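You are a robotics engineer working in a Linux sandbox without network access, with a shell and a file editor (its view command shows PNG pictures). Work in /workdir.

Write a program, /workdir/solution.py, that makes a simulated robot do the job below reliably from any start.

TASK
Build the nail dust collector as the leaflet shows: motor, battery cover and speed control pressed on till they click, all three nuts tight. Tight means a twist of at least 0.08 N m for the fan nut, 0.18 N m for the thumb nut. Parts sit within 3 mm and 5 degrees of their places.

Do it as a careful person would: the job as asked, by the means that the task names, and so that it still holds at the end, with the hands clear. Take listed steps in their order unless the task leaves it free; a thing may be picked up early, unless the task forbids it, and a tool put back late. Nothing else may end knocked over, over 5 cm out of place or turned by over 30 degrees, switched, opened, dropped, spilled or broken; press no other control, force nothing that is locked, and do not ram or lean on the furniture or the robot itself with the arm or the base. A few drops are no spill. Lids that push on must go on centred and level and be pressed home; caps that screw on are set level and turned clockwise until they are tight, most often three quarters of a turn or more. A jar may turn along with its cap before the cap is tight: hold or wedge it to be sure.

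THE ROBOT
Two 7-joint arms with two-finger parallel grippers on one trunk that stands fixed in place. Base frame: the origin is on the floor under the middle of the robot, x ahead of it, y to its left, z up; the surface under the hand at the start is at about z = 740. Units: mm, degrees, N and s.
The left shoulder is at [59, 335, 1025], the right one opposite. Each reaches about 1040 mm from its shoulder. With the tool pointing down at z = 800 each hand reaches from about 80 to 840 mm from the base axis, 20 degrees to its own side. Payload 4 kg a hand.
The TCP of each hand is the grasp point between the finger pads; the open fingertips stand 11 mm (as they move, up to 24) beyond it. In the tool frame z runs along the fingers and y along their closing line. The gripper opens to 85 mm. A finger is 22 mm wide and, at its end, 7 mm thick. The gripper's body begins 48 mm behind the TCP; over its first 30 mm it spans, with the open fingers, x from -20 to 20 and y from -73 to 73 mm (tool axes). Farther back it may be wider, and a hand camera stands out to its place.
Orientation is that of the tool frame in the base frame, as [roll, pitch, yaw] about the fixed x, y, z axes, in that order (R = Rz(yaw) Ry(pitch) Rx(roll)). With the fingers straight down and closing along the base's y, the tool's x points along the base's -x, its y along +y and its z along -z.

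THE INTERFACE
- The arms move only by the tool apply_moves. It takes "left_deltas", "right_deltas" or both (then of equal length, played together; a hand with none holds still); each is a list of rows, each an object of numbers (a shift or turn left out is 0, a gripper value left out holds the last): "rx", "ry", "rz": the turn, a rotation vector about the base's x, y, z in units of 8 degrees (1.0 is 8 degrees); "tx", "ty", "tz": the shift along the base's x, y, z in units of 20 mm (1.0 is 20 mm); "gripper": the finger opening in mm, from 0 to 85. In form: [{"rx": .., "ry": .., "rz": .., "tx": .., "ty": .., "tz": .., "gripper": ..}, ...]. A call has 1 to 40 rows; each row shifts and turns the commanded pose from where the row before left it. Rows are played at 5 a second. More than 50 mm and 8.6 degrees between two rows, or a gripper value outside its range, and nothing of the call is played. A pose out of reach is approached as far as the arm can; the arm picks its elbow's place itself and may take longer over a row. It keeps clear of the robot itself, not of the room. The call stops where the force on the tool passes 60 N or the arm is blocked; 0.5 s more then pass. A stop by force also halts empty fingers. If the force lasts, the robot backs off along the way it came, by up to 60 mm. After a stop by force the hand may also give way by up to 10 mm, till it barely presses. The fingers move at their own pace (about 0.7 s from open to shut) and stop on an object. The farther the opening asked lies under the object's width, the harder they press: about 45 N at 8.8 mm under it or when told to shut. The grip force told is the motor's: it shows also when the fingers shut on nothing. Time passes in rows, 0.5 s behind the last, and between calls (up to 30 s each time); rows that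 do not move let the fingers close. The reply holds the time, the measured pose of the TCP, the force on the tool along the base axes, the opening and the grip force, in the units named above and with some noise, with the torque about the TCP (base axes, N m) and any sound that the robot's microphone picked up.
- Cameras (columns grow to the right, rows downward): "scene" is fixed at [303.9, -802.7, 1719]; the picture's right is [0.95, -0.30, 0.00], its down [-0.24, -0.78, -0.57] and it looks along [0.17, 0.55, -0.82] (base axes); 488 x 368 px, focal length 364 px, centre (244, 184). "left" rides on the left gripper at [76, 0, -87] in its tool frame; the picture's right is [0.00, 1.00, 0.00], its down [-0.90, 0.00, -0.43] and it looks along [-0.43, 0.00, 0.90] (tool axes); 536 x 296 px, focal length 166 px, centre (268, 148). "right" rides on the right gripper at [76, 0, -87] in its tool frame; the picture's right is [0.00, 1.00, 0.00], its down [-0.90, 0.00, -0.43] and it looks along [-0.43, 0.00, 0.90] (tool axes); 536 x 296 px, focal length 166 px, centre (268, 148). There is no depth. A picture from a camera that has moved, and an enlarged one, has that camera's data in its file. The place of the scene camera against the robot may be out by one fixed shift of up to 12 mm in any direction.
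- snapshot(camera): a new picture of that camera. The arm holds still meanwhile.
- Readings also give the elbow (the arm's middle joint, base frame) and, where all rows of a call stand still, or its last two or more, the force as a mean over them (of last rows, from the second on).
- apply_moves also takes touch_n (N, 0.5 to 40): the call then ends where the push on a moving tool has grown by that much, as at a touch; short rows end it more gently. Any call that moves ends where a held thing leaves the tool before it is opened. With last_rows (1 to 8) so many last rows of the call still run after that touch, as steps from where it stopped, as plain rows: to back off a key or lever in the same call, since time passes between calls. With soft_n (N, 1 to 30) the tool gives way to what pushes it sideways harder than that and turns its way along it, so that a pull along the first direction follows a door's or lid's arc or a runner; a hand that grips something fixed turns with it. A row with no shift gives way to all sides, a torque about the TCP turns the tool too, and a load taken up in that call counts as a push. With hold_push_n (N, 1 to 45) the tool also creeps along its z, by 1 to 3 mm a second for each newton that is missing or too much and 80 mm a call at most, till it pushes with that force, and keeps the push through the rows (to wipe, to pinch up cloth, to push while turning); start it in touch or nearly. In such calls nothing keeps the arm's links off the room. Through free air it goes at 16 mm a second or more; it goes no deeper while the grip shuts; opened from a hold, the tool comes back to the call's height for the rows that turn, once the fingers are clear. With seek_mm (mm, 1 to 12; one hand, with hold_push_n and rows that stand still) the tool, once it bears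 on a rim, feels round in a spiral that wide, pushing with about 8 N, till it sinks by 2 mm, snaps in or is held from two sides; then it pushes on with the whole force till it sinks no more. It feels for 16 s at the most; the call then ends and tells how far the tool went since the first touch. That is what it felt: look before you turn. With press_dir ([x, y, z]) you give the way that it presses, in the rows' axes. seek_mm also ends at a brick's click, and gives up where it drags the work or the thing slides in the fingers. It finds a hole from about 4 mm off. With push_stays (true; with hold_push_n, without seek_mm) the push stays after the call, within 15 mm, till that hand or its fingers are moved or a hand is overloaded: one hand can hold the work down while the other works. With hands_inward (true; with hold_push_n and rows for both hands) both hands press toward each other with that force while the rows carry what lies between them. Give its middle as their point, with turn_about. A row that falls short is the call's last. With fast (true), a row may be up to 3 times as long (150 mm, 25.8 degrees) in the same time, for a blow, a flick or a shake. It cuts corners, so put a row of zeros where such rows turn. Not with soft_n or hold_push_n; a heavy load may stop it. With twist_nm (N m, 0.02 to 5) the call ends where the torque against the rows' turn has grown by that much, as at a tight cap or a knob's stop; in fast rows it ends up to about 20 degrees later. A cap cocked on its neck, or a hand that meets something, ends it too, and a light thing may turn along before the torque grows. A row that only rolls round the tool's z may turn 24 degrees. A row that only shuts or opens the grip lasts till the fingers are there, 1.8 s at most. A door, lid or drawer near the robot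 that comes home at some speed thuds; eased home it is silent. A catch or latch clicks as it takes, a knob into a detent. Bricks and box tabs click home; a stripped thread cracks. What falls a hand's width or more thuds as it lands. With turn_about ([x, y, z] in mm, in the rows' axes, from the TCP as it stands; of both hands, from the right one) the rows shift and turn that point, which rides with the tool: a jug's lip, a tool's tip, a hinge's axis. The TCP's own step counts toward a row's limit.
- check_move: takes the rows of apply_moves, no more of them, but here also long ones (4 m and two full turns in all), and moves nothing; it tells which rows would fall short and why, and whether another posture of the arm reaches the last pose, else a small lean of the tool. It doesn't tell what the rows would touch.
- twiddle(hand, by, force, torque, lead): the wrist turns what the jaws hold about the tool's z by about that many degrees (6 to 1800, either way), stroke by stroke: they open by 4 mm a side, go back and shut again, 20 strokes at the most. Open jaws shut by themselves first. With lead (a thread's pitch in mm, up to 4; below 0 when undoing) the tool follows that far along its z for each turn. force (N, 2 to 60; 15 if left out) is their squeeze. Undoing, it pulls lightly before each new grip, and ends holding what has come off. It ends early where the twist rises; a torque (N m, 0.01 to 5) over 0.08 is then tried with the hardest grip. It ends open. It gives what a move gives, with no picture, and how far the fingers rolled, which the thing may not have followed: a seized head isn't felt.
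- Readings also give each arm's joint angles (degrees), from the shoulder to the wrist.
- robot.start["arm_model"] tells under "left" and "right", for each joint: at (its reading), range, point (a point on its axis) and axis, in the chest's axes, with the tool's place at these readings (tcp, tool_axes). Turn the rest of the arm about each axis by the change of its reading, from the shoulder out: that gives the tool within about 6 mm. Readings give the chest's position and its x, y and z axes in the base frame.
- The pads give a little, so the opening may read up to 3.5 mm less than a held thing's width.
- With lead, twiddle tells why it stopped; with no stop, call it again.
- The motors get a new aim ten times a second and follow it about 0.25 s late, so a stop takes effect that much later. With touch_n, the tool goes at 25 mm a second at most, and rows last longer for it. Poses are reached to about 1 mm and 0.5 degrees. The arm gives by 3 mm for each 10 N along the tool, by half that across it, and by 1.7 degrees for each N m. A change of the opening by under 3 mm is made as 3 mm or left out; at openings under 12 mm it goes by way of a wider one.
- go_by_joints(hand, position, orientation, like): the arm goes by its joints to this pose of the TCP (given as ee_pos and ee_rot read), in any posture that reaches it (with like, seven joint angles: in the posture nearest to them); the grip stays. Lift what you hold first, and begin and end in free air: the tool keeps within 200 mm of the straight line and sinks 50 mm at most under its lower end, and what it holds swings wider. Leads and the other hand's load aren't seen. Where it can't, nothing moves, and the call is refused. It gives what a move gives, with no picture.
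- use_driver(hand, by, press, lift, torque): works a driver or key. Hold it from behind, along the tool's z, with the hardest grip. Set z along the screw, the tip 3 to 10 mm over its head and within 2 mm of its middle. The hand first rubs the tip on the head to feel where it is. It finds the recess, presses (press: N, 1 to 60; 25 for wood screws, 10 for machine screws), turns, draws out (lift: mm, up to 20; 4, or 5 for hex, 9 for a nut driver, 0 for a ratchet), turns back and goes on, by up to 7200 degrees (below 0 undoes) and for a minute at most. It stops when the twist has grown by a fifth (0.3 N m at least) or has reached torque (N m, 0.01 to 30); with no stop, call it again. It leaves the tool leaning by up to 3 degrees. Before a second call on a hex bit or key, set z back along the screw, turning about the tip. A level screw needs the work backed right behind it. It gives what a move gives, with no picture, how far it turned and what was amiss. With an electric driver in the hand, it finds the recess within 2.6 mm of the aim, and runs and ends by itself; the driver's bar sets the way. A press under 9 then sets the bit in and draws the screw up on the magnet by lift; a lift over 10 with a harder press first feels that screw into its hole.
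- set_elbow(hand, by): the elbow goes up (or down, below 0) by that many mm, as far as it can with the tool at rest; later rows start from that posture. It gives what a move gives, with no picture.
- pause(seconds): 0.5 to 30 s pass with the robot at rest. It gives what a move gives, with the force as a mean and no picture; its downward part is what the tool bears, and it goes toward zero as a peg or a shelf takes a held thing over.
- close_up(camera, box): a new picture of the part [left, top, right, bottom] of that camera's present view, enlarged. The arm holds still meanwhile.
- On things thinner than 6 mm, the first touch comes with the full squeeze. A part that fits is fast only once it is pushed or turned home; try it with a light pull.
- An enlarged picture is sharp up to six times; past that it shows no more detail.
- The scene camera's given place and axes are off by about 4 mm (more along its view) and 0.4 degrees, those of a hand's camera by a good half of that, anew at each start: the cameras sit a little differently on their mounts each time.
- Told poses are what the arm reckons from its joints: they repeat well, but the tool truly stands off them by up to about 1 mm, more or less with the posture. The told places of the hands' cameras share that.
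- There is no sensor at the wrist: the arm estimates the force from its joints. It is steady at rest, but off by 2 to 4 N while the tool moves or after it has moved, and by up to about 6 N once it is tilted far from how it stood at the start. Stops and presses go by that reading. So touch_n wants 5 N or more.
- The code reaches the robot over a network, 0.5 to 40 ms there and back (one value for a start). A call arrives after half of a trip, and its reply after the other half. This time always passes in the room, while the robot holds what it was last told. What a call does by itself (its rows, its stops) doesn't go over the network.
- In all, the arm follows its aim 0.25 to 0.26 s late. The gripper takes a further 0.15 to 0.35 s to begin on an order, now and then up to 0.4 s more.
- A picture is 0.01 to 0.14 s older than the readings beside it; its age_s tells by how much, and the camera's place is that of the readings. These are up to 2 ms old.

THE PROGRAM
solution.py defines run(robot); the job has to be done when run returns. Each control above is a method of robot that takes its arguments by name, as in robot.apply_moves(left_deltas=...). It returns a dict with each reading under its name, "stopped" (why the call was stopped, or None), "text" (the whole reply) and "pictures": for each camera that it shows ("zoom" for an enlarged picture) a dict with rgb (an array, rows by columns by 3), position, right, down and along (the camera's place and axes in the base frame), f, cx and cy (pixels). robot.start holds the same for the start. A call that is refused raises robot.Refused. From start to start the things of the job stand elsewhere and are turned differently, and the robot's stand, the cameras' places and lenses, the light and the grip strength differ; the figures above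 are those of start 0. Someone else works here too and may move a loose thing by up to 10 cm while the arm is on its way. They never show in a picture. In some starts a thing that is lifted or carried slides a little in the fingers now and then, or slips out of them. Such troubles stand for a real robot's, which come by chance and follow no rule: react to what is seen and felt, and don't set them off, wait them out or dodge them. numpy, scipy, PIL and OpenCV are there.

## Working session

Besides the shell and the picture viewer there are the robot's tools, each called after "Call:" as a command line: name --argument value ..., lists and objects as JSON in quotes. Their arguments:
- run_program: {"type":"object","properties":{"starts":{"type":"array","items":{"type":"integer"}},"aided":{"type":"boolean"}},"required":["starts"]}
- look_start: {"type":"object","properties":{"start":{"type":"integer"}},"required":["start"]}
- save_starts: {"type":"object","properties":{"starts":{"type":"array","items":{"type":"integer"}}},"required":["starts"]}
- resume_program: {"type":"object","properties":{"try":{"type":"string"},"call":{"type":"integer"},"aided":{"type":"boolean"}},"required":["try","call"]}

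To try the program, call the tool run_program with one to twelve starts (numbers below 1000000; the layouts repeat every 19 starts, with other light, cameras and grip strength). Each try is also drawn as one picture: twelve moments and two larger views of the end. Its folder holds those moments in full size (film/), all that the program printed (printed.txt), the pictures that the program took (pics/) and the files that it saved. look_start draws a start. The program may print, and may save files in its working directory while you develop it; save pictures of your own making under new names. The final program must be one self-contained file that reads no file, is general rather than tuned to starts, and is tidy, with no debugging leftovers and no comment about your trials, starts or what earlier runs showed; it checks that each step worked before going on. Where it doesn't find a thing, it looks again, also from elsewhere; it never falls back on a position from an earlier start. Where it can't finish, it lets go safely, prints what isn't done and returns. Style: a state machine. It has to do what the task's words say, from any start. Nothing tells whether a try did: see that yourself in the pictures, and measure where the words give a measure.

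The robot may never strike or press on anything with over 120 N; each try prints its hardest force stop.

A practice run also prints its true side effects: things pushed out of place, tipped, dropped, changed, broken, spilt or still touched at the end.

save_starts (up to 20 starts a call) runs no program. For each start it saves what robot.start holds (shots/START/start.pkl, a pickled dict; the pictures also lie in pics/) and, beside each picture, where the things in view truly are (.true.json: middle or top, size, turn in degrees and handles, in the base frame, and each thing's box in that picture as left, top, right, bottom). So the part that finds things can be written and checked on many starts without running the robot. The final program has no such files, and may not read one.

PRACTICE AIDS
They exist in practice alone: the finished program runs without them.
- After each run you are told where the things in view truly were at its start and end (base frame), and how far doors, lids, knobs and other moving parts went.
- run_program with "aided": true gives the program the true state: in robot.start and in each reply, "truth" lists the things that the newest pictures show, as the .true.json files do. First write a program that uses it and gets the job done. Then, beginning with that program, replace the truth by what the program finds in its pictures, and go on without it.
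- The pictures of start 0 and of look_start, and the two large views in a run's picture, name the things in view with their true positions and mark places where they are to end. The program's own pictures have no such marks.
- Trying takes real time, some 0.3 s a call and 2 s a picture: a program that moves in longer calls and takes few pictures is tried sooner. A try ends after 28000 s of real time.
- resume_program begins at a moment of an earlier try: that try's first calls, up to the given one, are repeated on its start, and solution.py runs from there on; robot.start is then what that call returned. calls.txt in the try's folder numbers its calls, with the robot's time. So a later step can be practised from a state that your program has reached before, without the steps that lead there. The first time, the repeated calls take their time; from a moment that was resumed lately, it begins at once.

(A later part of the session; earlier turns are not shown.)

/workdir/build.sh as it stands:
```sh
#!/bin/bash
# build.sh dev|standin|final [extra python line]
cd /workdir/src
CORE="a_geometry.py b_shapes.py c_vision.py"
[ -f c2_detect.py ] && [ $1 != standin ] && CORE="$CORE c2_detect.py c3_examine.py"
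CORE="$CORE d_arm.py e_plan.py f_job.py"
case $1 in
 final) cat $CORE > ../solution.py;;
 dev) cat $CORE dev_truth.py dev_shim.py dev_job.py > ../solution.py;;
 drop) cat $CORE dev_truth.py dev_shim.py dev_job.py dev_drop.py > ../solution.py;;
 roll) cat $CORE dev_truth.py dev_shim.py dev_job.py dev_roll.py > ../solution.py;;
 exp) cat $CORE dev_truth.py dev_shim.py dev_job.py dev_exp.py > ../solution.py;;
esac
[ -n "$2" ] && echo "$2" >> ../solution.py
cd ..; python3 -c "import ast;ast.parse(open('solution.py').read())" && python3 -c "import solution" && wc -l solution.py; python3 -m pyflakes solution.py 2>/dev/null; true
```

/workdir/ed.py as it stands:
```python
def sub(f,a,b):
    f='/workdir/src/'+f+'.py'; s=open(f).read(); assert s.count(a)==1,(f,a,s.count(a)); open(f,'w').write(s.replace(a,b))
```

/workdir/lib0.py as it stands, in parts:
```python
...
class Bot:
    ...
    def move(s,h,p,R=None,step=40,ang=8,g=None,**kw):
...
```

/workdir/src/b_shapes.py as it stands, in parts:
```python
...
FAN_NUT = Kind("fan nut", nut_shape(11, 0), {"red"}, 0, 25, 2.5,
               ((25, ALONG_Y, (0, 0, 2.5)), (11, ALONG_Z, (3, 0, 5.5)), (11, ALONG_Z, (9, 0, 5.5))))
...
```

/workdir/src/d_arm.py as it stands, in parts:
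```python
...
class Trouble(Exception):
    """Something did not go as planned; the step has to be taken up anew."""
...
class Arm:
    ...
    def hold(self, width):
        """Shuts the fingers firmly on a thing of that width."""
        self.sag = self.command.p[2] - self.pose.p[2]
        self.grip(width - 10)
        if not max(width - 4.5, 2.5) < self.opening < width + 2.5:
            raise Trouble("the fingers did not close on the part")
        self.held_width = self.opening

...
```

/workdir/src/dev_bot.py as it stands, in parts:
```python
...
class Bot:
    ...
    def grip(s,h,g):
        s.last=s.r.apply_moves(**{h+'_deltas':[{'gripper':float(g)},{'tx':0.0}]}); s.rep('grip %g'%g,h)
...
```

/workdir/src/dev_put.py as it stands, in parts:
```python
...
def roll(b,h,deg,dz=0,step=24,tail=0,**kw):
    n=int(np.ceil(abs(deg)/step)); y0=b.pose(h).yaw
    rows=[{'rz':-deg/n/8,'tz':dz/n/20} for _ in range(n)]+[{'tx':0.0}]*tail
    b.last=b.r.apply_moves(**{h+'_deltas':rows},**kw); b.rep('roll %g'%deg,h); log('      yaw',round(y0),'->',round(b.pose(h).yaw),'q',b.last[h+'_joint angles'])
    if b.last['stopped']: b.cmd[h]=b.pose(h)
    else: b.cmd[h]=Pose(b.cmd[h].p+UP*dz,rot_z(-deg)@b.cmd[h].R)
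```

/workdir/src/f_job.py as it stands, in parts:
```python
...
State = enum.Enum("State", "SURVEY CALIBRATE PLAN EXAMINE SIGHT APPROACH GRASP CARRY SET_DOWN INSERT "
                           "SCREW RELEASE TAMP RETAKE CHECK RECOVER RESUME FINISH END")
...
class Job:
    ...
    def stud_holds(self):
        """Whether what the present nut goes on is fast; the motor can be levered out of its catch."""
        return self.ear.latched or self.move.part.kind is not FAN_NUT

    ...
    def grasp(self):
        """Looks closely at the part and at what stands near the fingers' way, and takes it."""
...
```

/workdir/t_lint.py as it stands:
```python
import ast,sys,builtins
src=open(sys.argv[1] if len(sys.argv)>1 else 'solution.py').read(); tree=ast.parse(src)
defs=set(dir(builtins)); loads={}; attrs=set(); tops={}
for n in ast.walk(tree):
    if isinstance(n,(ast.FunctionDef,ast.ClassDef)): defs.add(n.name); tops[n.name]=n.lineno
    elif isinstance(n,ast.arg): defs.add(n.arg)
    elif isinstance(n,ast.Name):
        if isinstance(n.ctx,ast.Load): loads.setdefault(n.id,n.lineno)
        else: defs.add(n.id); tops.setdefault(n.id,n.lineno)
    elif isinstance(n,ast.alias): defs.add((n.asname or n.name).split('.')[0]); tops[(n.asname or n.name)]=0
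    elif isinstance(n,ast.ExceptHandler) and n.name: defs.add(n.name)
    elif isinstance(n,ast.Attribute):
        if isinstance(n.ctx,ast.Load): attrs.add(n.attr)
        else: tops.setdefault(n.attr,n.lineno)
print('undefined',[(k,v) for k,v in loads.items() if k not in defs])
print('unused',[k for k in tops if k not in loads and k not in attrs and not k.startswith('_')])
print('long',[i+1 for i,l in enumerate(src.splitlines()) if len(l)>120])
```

```bash
cd /workdir; python3 t_yaw.py thumb '051*' | head -30; python3 t_str.py 5 thumb '051*' | cut -c1-250 | head -12; grep -n "THUMB_NUT\|FAN_NUT\|STROKE" src/*.py | grep -v f_job | cut -c1-220
```

```text
051_82 turn   +4 dh +0.0 z 826.0 g52 cnt  +34  149(-0.15) 23(-0.26) 4(-0.06)
051_81 turn   +9 dh -0.1 z 826.0 g32 cnt  +92  194(-0.19) 18(+0.02) 18(-0.23)
051_84 turn  +10 dh +0.3 z 826.0 g40 cnt  +46  158(-0.05) 14(-0.21) 17(-0.08)
051_78 turn  +11 dh -0.1 z 826.0 g45 cnt  +53  151(+0.01) 22(+0.11) 23(-0.24)
051_85 turn  +11 dh -0.1 z 826.0 g30 cnt +120  48(-0.08) 12(-0.19) 7(-0.12)
051_80 turn  +14 dh -0.1 z 826.0 g45 cnt  +60  168(+0.21) 11(-0.09) 15(-0.17)
051_77 turn  +16 dh +0.0 z 826.0 g52 cnt  +28  141(-0.15) 14(-0.22) 16(-0.18)
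051_75 turn  +17 dh -0.3 z 826.0 g47 cnt  +41  102(-0.29) 17(+0.01) 17(-0.14)
051_76 turn  +18 dh +0.1 z 826.0 g44 cnt  +53  181(-0.16) 7(-0.28) 7(-0.23)
051_78 turn  +18 dh +0.3 z 826.0 g45 cnt  +18  133(+0.10) 13(-0.20) 15(-0.07)
051_74 turn  +19 dh -0.4 z 826.0 g41 cnt  +31  46(-0.11) 3(-0.25) 4(-0.09)
051_84 turn  +19 dh +0.0 z 826.0 g40 cnt  +31  265(+0.04) 2(-0.14) 1(-0.01)
051_82 turn  +19 dh +0.2 z 826.0 g51 cnt  +38  149(+0.13) 13(-0.15) 18(-0.14)
051_79 turn  +19 dh +0.3 z 826.0 g30 cnt  +44  200(-0.20) 7(-0.01) 5(-0.08)
051_81 turn  +21 dh +0.1 z 826.0 g32 cnt  +61  162(-0.10) 20(-0.13) 22(-0.07)
051_80 turn  +22 dh +0.1 z 826.0 g43 cnt  +64  188(+0.18) 9(-0.14) 10(-0.31)
051_74 turn  +22 dh +0.3 z 826.0 g42 cnt +173  279(-0.35) 16(-0.14) 20(-0.07)
051_83 turn  +23 dh +0.8 z 826.0 g35 cnt  +59  114(+0.12) 18(-0.08) 24(-0.03)
051_83 turn  +23 dh -0.1 z 826.0 g34 cnt  +60  175(+0.00) 18(+0.02) 10(-0.20)
051_76 turn  +23 dh +0.1 z 826.0 g44 cnt  +21  145(-0.08) 13(-0.20) 5(+0.00)
051_77 turn  +27 dh +0.1 z 826.0 g53 cnt  +56  160(-0.10) 35(-0.09) 4(+0.08)
051_79 turn  +30 dh +0.7 z 826.0 g30 cnt +176  194(-0.19) 13(-0.19) 13(-0.20)
051_75 turn  +39 dh +0.4 z 826.0 g47 cnt +126  64(-0.17) 21(-0.23) 19(-0.17)
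051_85 turn  +86 dh +0.0 z 827.0 g30 cnt -147  215(+0.07) 16(-0.09) 28(+0.10)
051_74 t z 826.0 g42 turns 6.48 | 288-(-0.18>+0.02>-0.01 w26>24) 288-(-0.12>-0.11>-0.10 w26>24) 279(+0.00>-0.40>-0.05 w26>24) 16(-0.24>-0.27>-0.13 w25>24) 20(-0.11>-0.25>-0.18 w26>24)
051_74 t z 826.0 g41 turns 6.09 | 72(-0.20>-0.01>-0.33 w24>24) 77(-0.19>-0.10>-0.25 w26>26) 46(-0.02>-0.26>-0.15 w26>24) 3(-0.17>-0.26>-0.01 w24>24) 4(-0.18>-0.33>-0.24 w24>24)
051_75 t z 826.0 g47 turns 6.35 | 288-(+0.10>+0.09>+0.00 w24>24) 164(+0.01>-0.25>+0.05 w26>24) 64(+0.23>-0.12>+0.05 w26>24) 21(+0.07>-0.27>-0.04 w26>24) 19(+0.06>-0.09>+0.08 w26>24)
051_75 t z 826.0 g47 turns 6.11 | 47(-0.01>+0.05>+0.07 w25>24) 288-(+0.02>+0.18>+0.11 w24>24) 102(+0.03>-0.19>+0.10 w26>24) 17(+0.01>+0.02>+0.01 w26>24) 17(-0.10>-0.09>+0.05 w26>24)
051_76 t z 826.0 g44 turns 6.15 | 288-(-0.08>+0.05>-0.01 w25>25) 288-(+0.02>+0.02>-0.09 w25>24) 181(-0.02>-0.11>+0.05 w26>24) 7(-0.27>-0.29>-0.01 w24>24) 7(-0.19>-0.19>+0.04 w25>24)
051_76 t z 826.0 g44 turns 6.06 | 288-(-0.06>-0.05>-0.02 w26>25) 288-(-0.06>-0.14>-0.14 w25>24) 145(-0.18>-0.04>+0.04 w26>26) 13(+0.08>-0.25>-0.05 w26>26) 5(+0.09>-0.02>-0.02 w25>24)
051_77 t z 826.0 g53 turns 6.16 | 288-(+0.04>+0.09>+0.11 w26>26) 288-(+0.15>+0.08>+0.05 w25>24) 160(-0.06>+0.01>+0.11 w26>24) 35(+0.02>-0.16>-0.07 w26>24) 4(+0.11>+0.10>+0.02 w25>25)
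051_77 t z 826.0 g52 turns 6.08 | 288-(+0.07>+0.00>+0.14 w26>26) 288-(+0.03>+0.08>+0.02 w25>24) 141(+0.02>-0.10>+0.05 w26>24) 14(-0.05>-0.23>-0.01 w25>24) 16(+0.08>-0.08>+0.10 w26>24)
051_78 t z 826.0 g45 turns 6.05 | 288-(-0.05>+0.03>-0.09 w26>26) 288-(+0.22>+0.19>+0.09 w25>24) 133(+0.02>+0.10>+0.00 w26>24) 13(+0.05>-0.10>+0.10 w24>24) 15(+0.06>-0.03>+0.04 w26>24)
051_78 t z 826.0 g45 turns 6.15 | 288-(-0.03>+0.14>+0.17 w26>26) 288-(+0.05>+0.15>+0.02 w26>25) 151(-0.06>+0.22>+0.21 w25>24) 22(+0.00>+0.14>+0.03 w26>24) 23(+0.04>-0.04>+0.20 w26>24)
051_79 t z 826.0 g30 turns 6.49 | 151(-0.05>+0.02>+0.05 w26>24) 235(+0.06>-0.10>-0.07 w26>24) 194(+0.01>-0.17>+0.02 w24>24) 13(-0.15>-0.22>-0.03 w26>24) 13(-0.03>-0.28>-0.08 w26>24)
051_79 t z 826.0 g30 turns 6.12 | 288-(+0.00>-0.03>-0.10 w26>26) 262(-0.05>-0.10>-0.06 w26>25) 200(-0.05>-0.26>-0.06 w26>26) 7(+0.12>-0.04>-0.03 w24>24) 5(-0.21>-0.16>-0.08 w24>24)
src/b_shapes.py:356:FAN_NUT = Kind("fan nut", nut_shape(11, 0), {"red"}, 0, 25, 2.5,
src/b_shapes.py:367:THUMB_NUT = Kind("thumb nut", nut_shape(11.6, 3), {"gold", "wood"}, 0, 25, 2.5,
src/b_shapes.py:393:    Step(FAN_NUT, upright(0, 0, 41), 9, 6.5, screws=True),
src/b_shapes.py:402:    Step(THUMB_NUT, upright(0, 78, 86), 11, 6.4, screws=True),
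src/b_shapes.py:403:    Step(THUMB_NUT, upright(0, -78, 86), 11, 6.4, screws=True),
src/c3_examine.py:138:    if best and kind in (FAN_NUT, BATTERY) and best.pose.R[:, 2] @ guess.pose.R[:, 2] < 0:
src/dev_roll.py:13:    if not (twist and job.move.part.kind is FAN_NUT and DEV.get('split')): return _roll(self, degrees, sink, step, twist)
src/dev_truth.py:1:NAMES={'collector housing':HOUSING,'battery rack':RACK,'fan motor':MOTOR,'fan wheel':FAN,'fan nut':FAN_NUT,'battery':BATTERY,'battery cover':COVER,'speed control':KNOB,'pleated filter':FILTER,'top gril
src/e_plan.py:132:STROKE = 288.0
src/e_plan.py:202:        spins = [arm.kinematics.azimuth(place.p) + STROKE / 2 - (place @ grasp).yaw]
```

```bash
cd /workdir; python3 t_str.py 5 fan '051*' | cut -c1-250; cat t_yaw2.py | head -40; grep -h "X DROP" runs/052*/log.txt | cut -c1-130 | head -24
```

```text
051_74 f z 781.0 g41 turns 6.02 | 288-(-0.07>-0.19>-0.12 w26>26) 288-(-0.11>-0.08>+0.01 w26>24) 139(-0.05>-0.19>-0.24 w26>24) 5(-0.15>-0.11>-0.10 w24>24) 6(-0.16>-0.15>-0.07 w24>24)
051_75 f z 781.0 g48 turns 6.06 | 288-(+0.03>+0.07>+0.06 w24>24) 288-(+0.04>+0.02>-0.03 w26>26) 151(+0.04>-0.01>+0.05 w26>26) 6(-0.04>+0.07>+0.04 w24>24) 7(-0.04>+0.08>+0.13 w24>24)
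051_76 f z 781.0 g45 turns 6.10 | 288-(-0.09>-0.11>-0.16 w25>25) 288-(-0.08>+0.03>-0.06 w25>25) 164(+0.06>-0.02>+0.03 w26>26) 7(-0.10>-0.07>+0.01 w24>24) 9(+0.00>+0.10>+0.10 w25>24)
051_77 f z 781.0 g53 turns 6.04 | 288-(+0.01>+0.14>+0.05 w24>24) 288-(+0.13>+0.13>+0.13 w26>26) 146(+0.05>+0.06>+0.08 w25>25) 3(+0.02>-0.06>+0.03 w24>24) 6(+0.06>-0.13>+0.03 w24>24)
051_78 f z 781.0 g44 turns 6.10 | 288-(+0.10>+0.12>+0.06 w25>24) 288-(+0.15>+0.07>+0.18 w26>26) 154(+0.03>-0.16>-0.06 w25>26) 12(+0.09>+0.09>+0.08 w25>24) 15(-0.01>+0.05>+0.12 w26>24)
051_79 f z 782.0 g29 turns 6.12 | 288-(+0.00>-0.07>-0.04 w26>26) 288-(+0.06>+0.07>+0.06 w26>25) 170(+0.01>-0.06>-0.11 w25>24) 5(-0.03>-0.06>-0.01 w25>26) 9(-0.04>-0.13>-0.01 w26>26)
051_80 f z 782.0 g43 turns 6.09 | 288-(-0.03>-0.13>+0.01 w26>26) 148(-0.12>-0.05>+0.08 w25>25) 7(+0.04>-0.04>+0.02 w24>24) 9(-0.02>+0.04>+0.06 w25>24) 10(-0.04>-0.07>-0.03 w25>24)
051_81 f z 781.0 g32 turns 6.15 | 288-(+0.11>+0.01>+0.13 w25>25) 288-(+0.30>+0.15>+0.19 w26>26) 164(+0.44>+0.01>+0.07 w24>26) 28(+0.27>+0.02>+0.01 w26>24) 5(+0.11>+0.11>+0.18 w26>26)
051_82 f z 781.0 g52 turns 6.21 | 288-(+0.15>-0.03>+0.08 w24>24) 178(+0.02>+0.08>+0.08 w26>26) 17(+0.04>-0.09>-0.01 w26>24) 4(+0.03>-0.02>+0.09 w26>25) 20(+0.05>+0.08>+0.13 w26>24)
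051_83 f z 781.0 g35 turns 6.10 | 288-(+0.14>+0.14>+0.15 w26>26) 288-(+0.18>+0.07>+0.16 w24>24) 168(+0.07>+0.02>+0.10 w26>24) 5(+0.10>-0.04>+0.08 w26>26) 6(+0.17>+0.13>+0.23 w26>26)
051_84 f z 781.0 g40 turns 6.03 | 288-(-0.20>+0.01>-0.02 w24>24) 288-(-0.05>-0.06>+0.02 w26>26) 145(-0.12>-0.10>-0.06 w25>26) 4(-0.07>-0.02>-0.03 w24>24) 4(-0.33>-0.24>-0.17 w24>24)
051_85 f z 782.0 g31 turns 6.02 | 288-(+0.17>+0.21>+0.16 w26>26) 288-(-0.03>-0.05>-0.11 w25>24) 138(-0.03>+0.03>+0.01 w26>24) 5(-0.12>-0.04>+0.03 w24>24) 5(-0.11>+0.09>+0.11 w24>24)
import sys, glob, pickle
from t_str import nuts
def pks(path):
    with open(path, 'rb') as f:
        while True:
            try: yield pickle.load(f)
            except EOFError: return
rows = []
for pat in sys.argv[1:]:
  for f in sorted(glob.glob('runs/%s/shots.pks' % pat)):
    run = f.split('/')[1]; a = {}; b = {}
    for s in pks(f):
        T = {t['name']: t for t in s['truth']}
        if s['tag'] in ('check 1', 'carry 2', 'insert 2') and 'fan motor' in T: a['m'] = T['fan motor']['yaw']
        if s['tag'] == 'insert 2' and 'fan nut' in T: a['n'] = T['fan nut']['yaw']
        if s['tag'] == 'check 2':
            if 'fan motor' in T: b['m'] = T['fan motor']['yaw']
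            if 'fan nut' in T: b['n'] = T['fan nut']['yaw']
    N = [n for n in nuts(run) if n['kind'] == 'fan']
    if len(a) < 2 or len(b) < 2 or len(N) != 1: print(run, 'lacks', a, b, len(N)); continue
    dm = (a['m'] - b['m'] + 90) % 360 - 90; turn = (a['n'] - b['n'] - dm) % 360; S = N[0]['strokes']
    rows.append((turn, '%s turn %4.0f motor %+.0f g%d cnt %+4.0f  %s' % (run[:3] + '_' + run[9:], turn, dm, max(s['b']['g'] for s in S), sum(s['went'] for s in S) - 2160,
                     ' '.join('%d%s(%+.2f)' % (s['went'], '' if s['stop'] else '-', s['e']['mz'] - s['o']['mz']) for s in S[-5:] if s['o']))))
for r in sorted(rows): print(r[1])
 527.1 X DROP yaw 86.2 w 24.2 mz +0.14 open +0.13 drop +0.01 reclosed +0.13 w 24.2 nut 109.0 base -27.0 True
 531.2 X DROP yaw 89.9 w 24.2 mz +0.00 open +0.07 drop -0.07 reclosed +0.06 w 24.2 nut 113.0 base -25.0 True
 535.8 X DROP yaw 93.9 w 24.2 mz +0.06 open +0.13 drop -0.07 reclosed +0.13 w 24.2 nut 117.0 base -23.0 True
 539.9 X DROP yaw 97.9 w 24.2 mz +0.06 open +0.13 drop -0.07 reclosed +0.11 w 24.2 nut 121.0 base -21.0 True
 544.0 X DROP yaw 102.0 w 24.2 mz -0.06 open +0.02 drop -0.08 reclosed +0.01 w 24.2 nut 125.0 base -19.0 True
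 548.2 X DROP yaw 105.9 w 24.2 mz -0.05 open +0.02 drop -0.07 reclosed +0.01 w 24.2 nut 129.0 base -18.0 True
 553.1 X DROP yaw 110.2 w 24.2 mz -0.03 open +0.02 drop -0.05 reclosed +0.01 w 24.2 nut 133.0 base -17.0 True
 557.2 X DROP yaw 106.2 w 24.2 mz +0.11 open +0.05 drop +0.06 reclosed +0.05 w 24.2 nut 129.0 base -18.0 True
 561.6 X DROP yaw 101.8 w 24.2 mz +0.12 open +0.10 drop +0.02 reclosed +0.09 w 24.2 nut 125.0 base -19.0 True
 566.4 X DROP yaw 98.0 w 24.2 mz +0.19 open +0.11 drop +0.08 reclosed +0.11 w 24.2 nut 121.0 base -21.0 True
 570.7 X DROP yaw 94.3 w 24.2 mz +0.12 open +0.05 drop +0.07 reclosed +0.05 w 24.2 nut 117.0 base -23.0 True
 574.8 X DROP yaw 90.2 w 24.2 mz +0.14 open +0.07 drop +0.07 reclosed +0.07 w 24.2 nut 113.0 base -25.0 True
 579.7 X DROP yaw 86.2 w 24.2 mz +0.21 open +0.08 drop +0.13 reclosed +0.09 w 24.2 nut 109.0 base -28.0 True
 584.0 X DROP yaw 82.2 w 24.2 mz +0.13 open +0.07 drop +0.06 reclosed +0.08 w 24.2 nut 105.0 base -30.0 True
 588.3 X DROP yaw 78.2 w 24.2 mz +0.18 open +0.10 drop +0.08 reclosed +0.11 w 24.2 nut 102.0 base -33.0 True
 592.6 X DROP yaw 74.3 w 24.2 mz +0.15 open +0.07 drop +0.08 reclosed +0.09 w 24.2 nut 98.0 base -37.0 True
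 597.2 X DROP yaw 70.3 w 24.2 mz +0.21 open +0.15 drop +0.06 reclosed +0.13 w 24.2 nut 94.0 base -41.0 True
 601.6 X DROP yaw 66.3 w 24.2 mz +0.19 open +0.12 drop +0.07 reclosed +0.12 w 24.2 nut 90.0 base -45.0 True
 605.7 X DROP yaw 61.9 w 24.2 mz +0.11 open -0.01 drop +0.12 reclosed +0.00 w 24.2 nut 85.0 base -49.0 True
 610.0 X DROP yaw 58.2 w 24.2 mz +0.23 open +0.14 drop +0.09 reclosed +0.15 w 24.2 nut 82.0 base -53.0 True
 614.3 X DROP yaw 54.2 w 24.2 mz +0.20 open +0.15 drop +0.05 reclosed +0.25 w 24.2 nut 78.0 base -57.0 True
 618.4 X DROP yaw 50.1 w 24.2 mz +0.30 open +0.07 drop +0.23 reclosed +0.13 w 24.2 nut 74.0 base -61.0 True
```

```bash
cd /workdir; timeout 300 python3 t_yaw2.py '051*' | cut -c1-200; sed -n 340,405p src/b_shapes.py
```

```text
051_78 turn    0 motor +6 g44 cnt  +38  288-(+0.06) 288-(-0.11) 154(-0.10) 12(+0.01) 15(-0.07)
051_83 turn  354 motor +11 g35 cnt  +35  288-(-0.01) 288-(-0.09) 168(-0.08) 5(-0.12) 6(-0.10)
051_79 turn  355 motor +7 g29 cnt  +42  288-(-0.03) 288-(+0.01) 170(+0.05) 5(-0.05) 9(-0.12)
051_81 turn  356 motor +9 g32 cnt  +54  288-(-0.12) 288-(-0.04) 164(-0.06) 28(+0.01) 5(-0.07)
051_74 turn  357 motor +8 g41 cnt   +8  288-(-0.07) 288-(-0.09) 139(+0.05) 5(-0.01) 6(-0.08)
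051_76 turn  357 motor +11 g45 cnt  +38  288-(+0.05) 288-(+0.09) 164(-0.05) 7(-0.08) 9(+0.00)
051_80 turn  357 motor +10 g43 cnt  +32  288-(-0.14) 148(-0.13) 7(-0.06) 9(-0.02) 10(-0.04)
051_84 turn  357 motor +8 g40 cnt  +11  288-(+0.03) 288-(-0.08) 145(-0.04) 4(+0.01) 4(-0.07)
051_75 turn  358 motor +9 g48 cnt  +21  288-(+0.01) 288-(+0.05) 151(-0.06) 6(+0.03) 7(-0.05)
051_77 turn  359 motor +6 g53 cnt  +13  288-(+0.09) 288-(+0.00) 146(-0.02) 3(-0.09) 6(-0.16)
051_82 turn  359 motor +41 g52 cnt  +77  288-(-0.11) 178(+0.00) 17(-0.08) 4(-0.11) 20(-0.05)
051_85 turn  359 motor +6 g31 cnt   +6  288-(+0.05) 288-(+0.06) 138(+0.02) 5(-0.07) 5(-0.02)
        self.fallen = self.in_doubt = False
        self.least_room = 2.0  # the gap to other things that the hand keeps when it takes this one

    def play(self, shift, turn):
        """Its freedom in level axes while it rests on a level surface."""
        return shift, shift, 0, 0, 0, turn if self.kind.turn or abs(self.pose.R[2, 2]) < 0.95 else 0


ALONG_X, ALONG_Y, ALONG_Z = rot_z(90), np.eye(3), rot_y(90) @ rot_z(90)

HOUSING = Kind("housing", housing_shape(), {"grey"}, 360)
RACK = Kind("battery rack", rack_shape(), {"wood", "gold"})
LEAFLET = Kind("leaflet", leaflet_shape(), {"grey", "pink", "teal", "blue", "red", "gold"}, 50)
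MOTOR = Kind("fan motor", motor_shape(), {"grey", "gold"}, 0, 36, 8,
             ((36, ALONG_Y, (0, 0, 5)), (18, ALONG_Z, (12, 0, 9)), (5.6, ALONG_Y, (0, 0, 32))))
FAN = Kind("fan wheel", fan_shape(), {"grey"}, 360 / 7, 30, 9)
FAN_NUT = Kind("fan nut", nut_shape(11, 0), {"red"}, 0, 25, 2.5,
               ((25, ALONG_Y, (0, 0, 2.5)), (11, ALONG_Z, (3, 0, 5.5)), (11, ALONG_Z, (9, 0, 5.5))))
BATTERY = Kind("battery", battery_shape(), {"blue"}, 0, 18, 51,
               ((18, ALONG_Y, (0, 0, 38)), (18, ALONG_Y, (0, 0, 12)), (65, ALONG_Z, (0, 0, 32))))
COVER = Kind("battery cover", cover_shape(), {"pink"}, 180, 34, 15,
             ((34, ALONG_Y, (0, 0, 10)), (34, ALONG_Y, (27, 0, 16)), (33, ALONG_Z, (0, 10, 16.5))))
KNOB = Kind("speed control", knob_shape(), {"grey"}, 0, 24, 4,
            ((24, ALONG_Y, (0, 0, 5)), (16.4, ALONG_Z, (3, 0, 8.2)), (16.4, ALONG_Z, (9, 0, 8.2))))
FILTER = Kind("filter", filter_shape(), {"teal"}, 180, 6, 15.5,
              ((68, ALONG_X, (0, 0, 8)), (68, ALONG_X, (0, 45, 8)), (13.5, ALONG_Z, (24, 35, 6.7))))
GRILLE = Kind("grille", grille_shape(), {"grey"}, 180, 6, 5)
THUMB_NUT = Kind("thumb nut", nut_shape(11.6, 3), {"gold", "wood"}, 0, 25, 2.5,
                 ((25, ALONG_Y, (0, 0, 5)), (11.6, ALONG_Z, (3, 0, 5.8))))
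PAD = Kind("wrist pad", pad_shape(), {"pink"}, 180, 43, 19,
           ((43, ALONG_Y, (0, 0, 12)), (43, ALONG_Y, (54, 0, 10)), (30, ALONG_Z, (0, 10, 15))))


@dataclass(eq=False)
class Step:
    """One part's place in the housing.

    Above that place its foot meets what guides it at `entry` and comes to
    `rest`. There it is let go, pressed till it clicks or screwed down. A part
    that `sinks` is let go above its place, where the fingers cannot follow it.
    """
    kind: Kind
    place: Pose
    entry: float
    rest: float = 0.0
    clicks: bool = False
    screws: bool = False
    sinks: bool = False


STEPS = (
    Step(MOTOR, upright(0, 0, 6), 6, 1.4, clicks=True),
    Step(FAN, upright(0, 0, 24), 26),
    Step(FAN_NUT, upright(0, 0, 41), 9, 6.5, screws=True),
    Step(BATTERY, upright(48, -124, 5), 43),
    Step(BATTERY, upright(24, -124, 5), 43),
    Step(BATTERY, upright(0, -124, 5), 43),
    Step(COVER, upright(24, -124, 42), 28, 5.5, clicks=True),
    Step(KNOB, upright(-47, -124, 42), 10, 1.3, clicks=True),
    Step(FILTER, upright(0, 34.7, 56, 90), 27),
    Step(FILTER, upright(0, -34.7, 56, 90), 27),
    Step(GRILLE, upright(0, 0, 83, 90), 14),
    Step(THUMB_NUT, upright(0, 78, 86), 11, 6.4, screws=True),
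    Step(THUMB_NUT, upright(0, -78, 86), 11, 6.4, screws=True),
    Step(PAD, upright(-101.5, 0, 52, 90), 17, 17, sinks=True),
)
```

```bash
cd /workdir; python3 - <<'E'
from ed import sub
sub('f_job', '''"SCREW RELEASE TAMP RETAKE CHECK RECOVER RESUME FINISH END")''', '''"SCREW TIGHTEN RELEASE TAMP RETAKE CHECK RECOVER RESUME FINISH END")''')
sub('f_job', '''            if stops >= (3 if turns > thread - 1.2 else 5) and self.stud_holds():
                return State.RELEASE''', '''            if stops >= (3 if turns > thread - 0.6 else 5) and self.stud_holds():
                return State.TIGHTEN''')
sub('f_job', '''        raise Trouble(f"the {move.part.kind.name} did not get tight")

    def release(self):''', '''        raise Trouble(f"the {move.part.kind.name} did not come to a stop")

    def tighten(self):
        """Turns the nut on and never back, as the hand does a little after each stop by twist.

        The fan nut takes the motor round with it once it is home. The twist that a thumb nut bears is what
        the wrist's reading loses when the fingers open; less of it will do once they ride up its corners.
        """
        arm, kind, width = self.arm, self.move.part.kind, self.move.grasp.width
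        twists, flats = [0.0, 0.0], math.inf
        for _ in range(30):
            arm.hold(width)
            flats = min(flats, arm.opening)
            arm.roll(30 if kind is FAN_NUT else 4, step=2)
            loaded, enough = arm.twist, 0.25 if arm.opening > flats + 1 else 0.35
            arm.grip(width + 6)
            twists.append(loaded - arm.twist)
            if not self.stud_holds():
                break
            if kind is FAN_NUT or np.mean(twists[-3:]) > enough:
                return State.RELEASE
        raise Trouble(f"the {kind.name} did not get tight")

    def release(self):''')
E
cat src/dev_job.py | head -70; ./build.sh dev "DEV.update(limit=4500)"; python3 t_lint.py; df -h /workdir | tail -1
```

```text
# ---- dev: logging of the job ----
import traceback, os
_fit, _calibrate = fit, calibrate
def _truth_near(view, kind, pose):
    c = [t for t in getattr(view, 'truth', []) if NAMES.get(t['name']) is kind]
    mid = pose(kind.shape.cloud.max(0) / 2 + kind.shape.cloud.min(0) / 2)
    return min(c, key=lambda t: norm(vec(*t['centre']) - mid), default=None), mid
def fit(views, body, others, play, frame=None):
    f = _fit(views, body, others, play, frame)
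    if DEV.get('quiet'): return f
    kind = getattr(body, 'kind', None); ref = frame or body.frame
    d = ref.inverse() @ f.pose @ body.pose.inverse() @ ref
    t, mid = _truth_near(views[0], kind, f.pose) if kind else (None, None)
    log('  FIT', 'inhand' if frame else '', kind.name if kind else '?', 'v%d' % views[0].n, 'sup %.2f seen %.2f' % (f.support, f.seen), 'd', d.p.round(2).tolist(), to_rotvec(d.R).round(1).tolist(), 'at', f.pose.p, 'yaw %.1f' % f.pose.yaw,
        ('| truth-fit %s tilt %s yaw %s z %s' % ((vec(*t['centre']) - mid).round(1).tolist(), t['tilt'], t['yaw'], t['foot_top_z'])) if t else '')
    with open('fits.pks', 'ab') as o:
        pickle.dump(dict(n=views[0].n, kind=kind.name, pose=(body.pose.p, body.pose.R), play=play, frame=None if frame is None else (frame.p, frame.R), out=(f.pose.p, f.pose.R), support=f.support, seen=f.seen, tag=DEV['tag'],
                         others=[(x.kind.name, x.pose.p, x.pose.R) for x in others]), o)
    return f
def calibrate(views, housing, others):
    DEV['quiet'] = True; f = _calibrate(views, housing, others); DEV['quiet'] = False
    d = CAMERA.inverse() @ views[0].lens.mount
    log('  CALIB sup %.2f' % f.support, f.pose.p, 'yaw %.2f' % f.pose.yaw, 'mount', d.p.round(2).tolist(), to_rotvec(d.R).round(2).tolist()); return f
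_make_out = make_out
def make_out(views, guess, others):
    DEV['quiet'] = True; t0 = _time.process_time(); f = _make_out(views, guess, others); DEV['quiet'] = False
    with open('exam.pks', 'ab') as o:
        pickle.dump(dict(views=[v.n for v in views], kind=guess.kind.name, guess=(guess.pose.p, guess.pose.R), others=[(x.kind.name, x.pose.p, x.pose.R) for x in others]), o)
    c = [_truth_near(v, guess.kind, (f or guess).pose) for v in views]; c = [a for a, m in c if a]
    t = min(c, key=lambda t: norm(vec(*t['centre']) - (f or guess).middle), default=None)
    log('  MADE', guess.kind.name, ['v%d' % v.n for v in views], 'guess', guess.middle, 't%.0f' % guess.pose.tilt, '->', ('%s t%.0f' % (f.middle, f.pose.tilt)) if f else None,
        ('| truth e%.1f t%d z%s' % (norm(vec(*t['centre']) - (f or guess).middle), t['tilt'], t['foot_top_z'])) if t else '| no truth', 'cpu %.0f' % (_time.process_time() - t0)); return f
_suspect = suspect
def suspect(views, kind, others, area):
    f = _suspect(views, kind, others, area); log('  SUSPECT', kind.name, f and f.middle); return f
_axis = Job.axis_of_nut
def _logged_axis(self, foot):
    a = _axis(self, foot); log('  AXIS', a is not None and (a - self.goal().p).round(2).tolist()); return a
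Job.axis_of_nut = _logged_axis
_KINDS = {k.name: k for k in [HOUSING, RACK, LEAFLET] + [s.kind for s in STEPS]}
class _Dump(pickle.Pickler):
    def persistent_id(self, o):
        if isinstance(o, Kind): return 'k' + o.name
        if isinstance(o, Shape): return 's' + next(n for n, k in _KINDS.items() if k.shape is o)
        if isinstance(o, Proxy): return 'robot'
        if isinstance(o, View): return 'view'
    def reducer_override(self, o):
        if isinstance(o, type) and o.__name__ in globals() and globals()[o.__name__] is o and o.__module__ == Job.__module__: return (eval, ('__import__("builtins")._DEVG["%s"]' % o.__name__,))
        return NotImplemented
def load_job(run, call, robot=None):
    import builtins; builtins._DEVG = globals()
    class Load(pickle.Unpickler):
        def persistent_load(self, i): return robot if i == 'robot' else None if i == 'view' else _KINDS[i[1:]] if i[0] == 'k' else _KINDS[i[1:]].shape
    found = None
    with open('/workdir/runs/%s/jobs.pks' % run, 'rb') as f:
        while True:
            try: n, name, blob = pickle.load(f)
            except EOFError: break
            if n == call and (found is None or not DEV.get('first')): found = name, blob
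    import io; job = Load(io.BytesIO(found[1])).load(); job.views = []
    for a in job.arms: a.__dict__.setdefault('failed', [])
    for t in job.world.known: t.__dict__.setdefault('least_room', 2.0)
    return job, found[0]
def _save_job(job, name):
    import io; b = io.BytesIO(); _Dump(b).dump(job)
    with open('jobs.pks', 'ab') as f: pickle.dump((DEV['calls'], name, b.getvalue()), f)
def _wrap_state(name):
    fn = getattr(Job, name)
2484 solution.py
undefined []
unused ['true_pose', 'survey', 'examine', 'approach', 'carry', 'set_down', 'insert', 'screw', 'tighten', 'release', 'tamp', 'retake', 'check', 'recover', 'resume', 'finish', 'os', 'persistent_id', 'reducer_override', 'persistent_load', 'tr']
long [2305, 2330, 2338, 2339, 2342, 2343, 2355, 2377, 2378, 2380, 2386, 2391, 2394, 2395, 2411, 2416, 2435, 2436, 2443, 2455, 2459, 2460, 2463, 2473]
/dev/vda        252G  3.9G   78G   5% /
```

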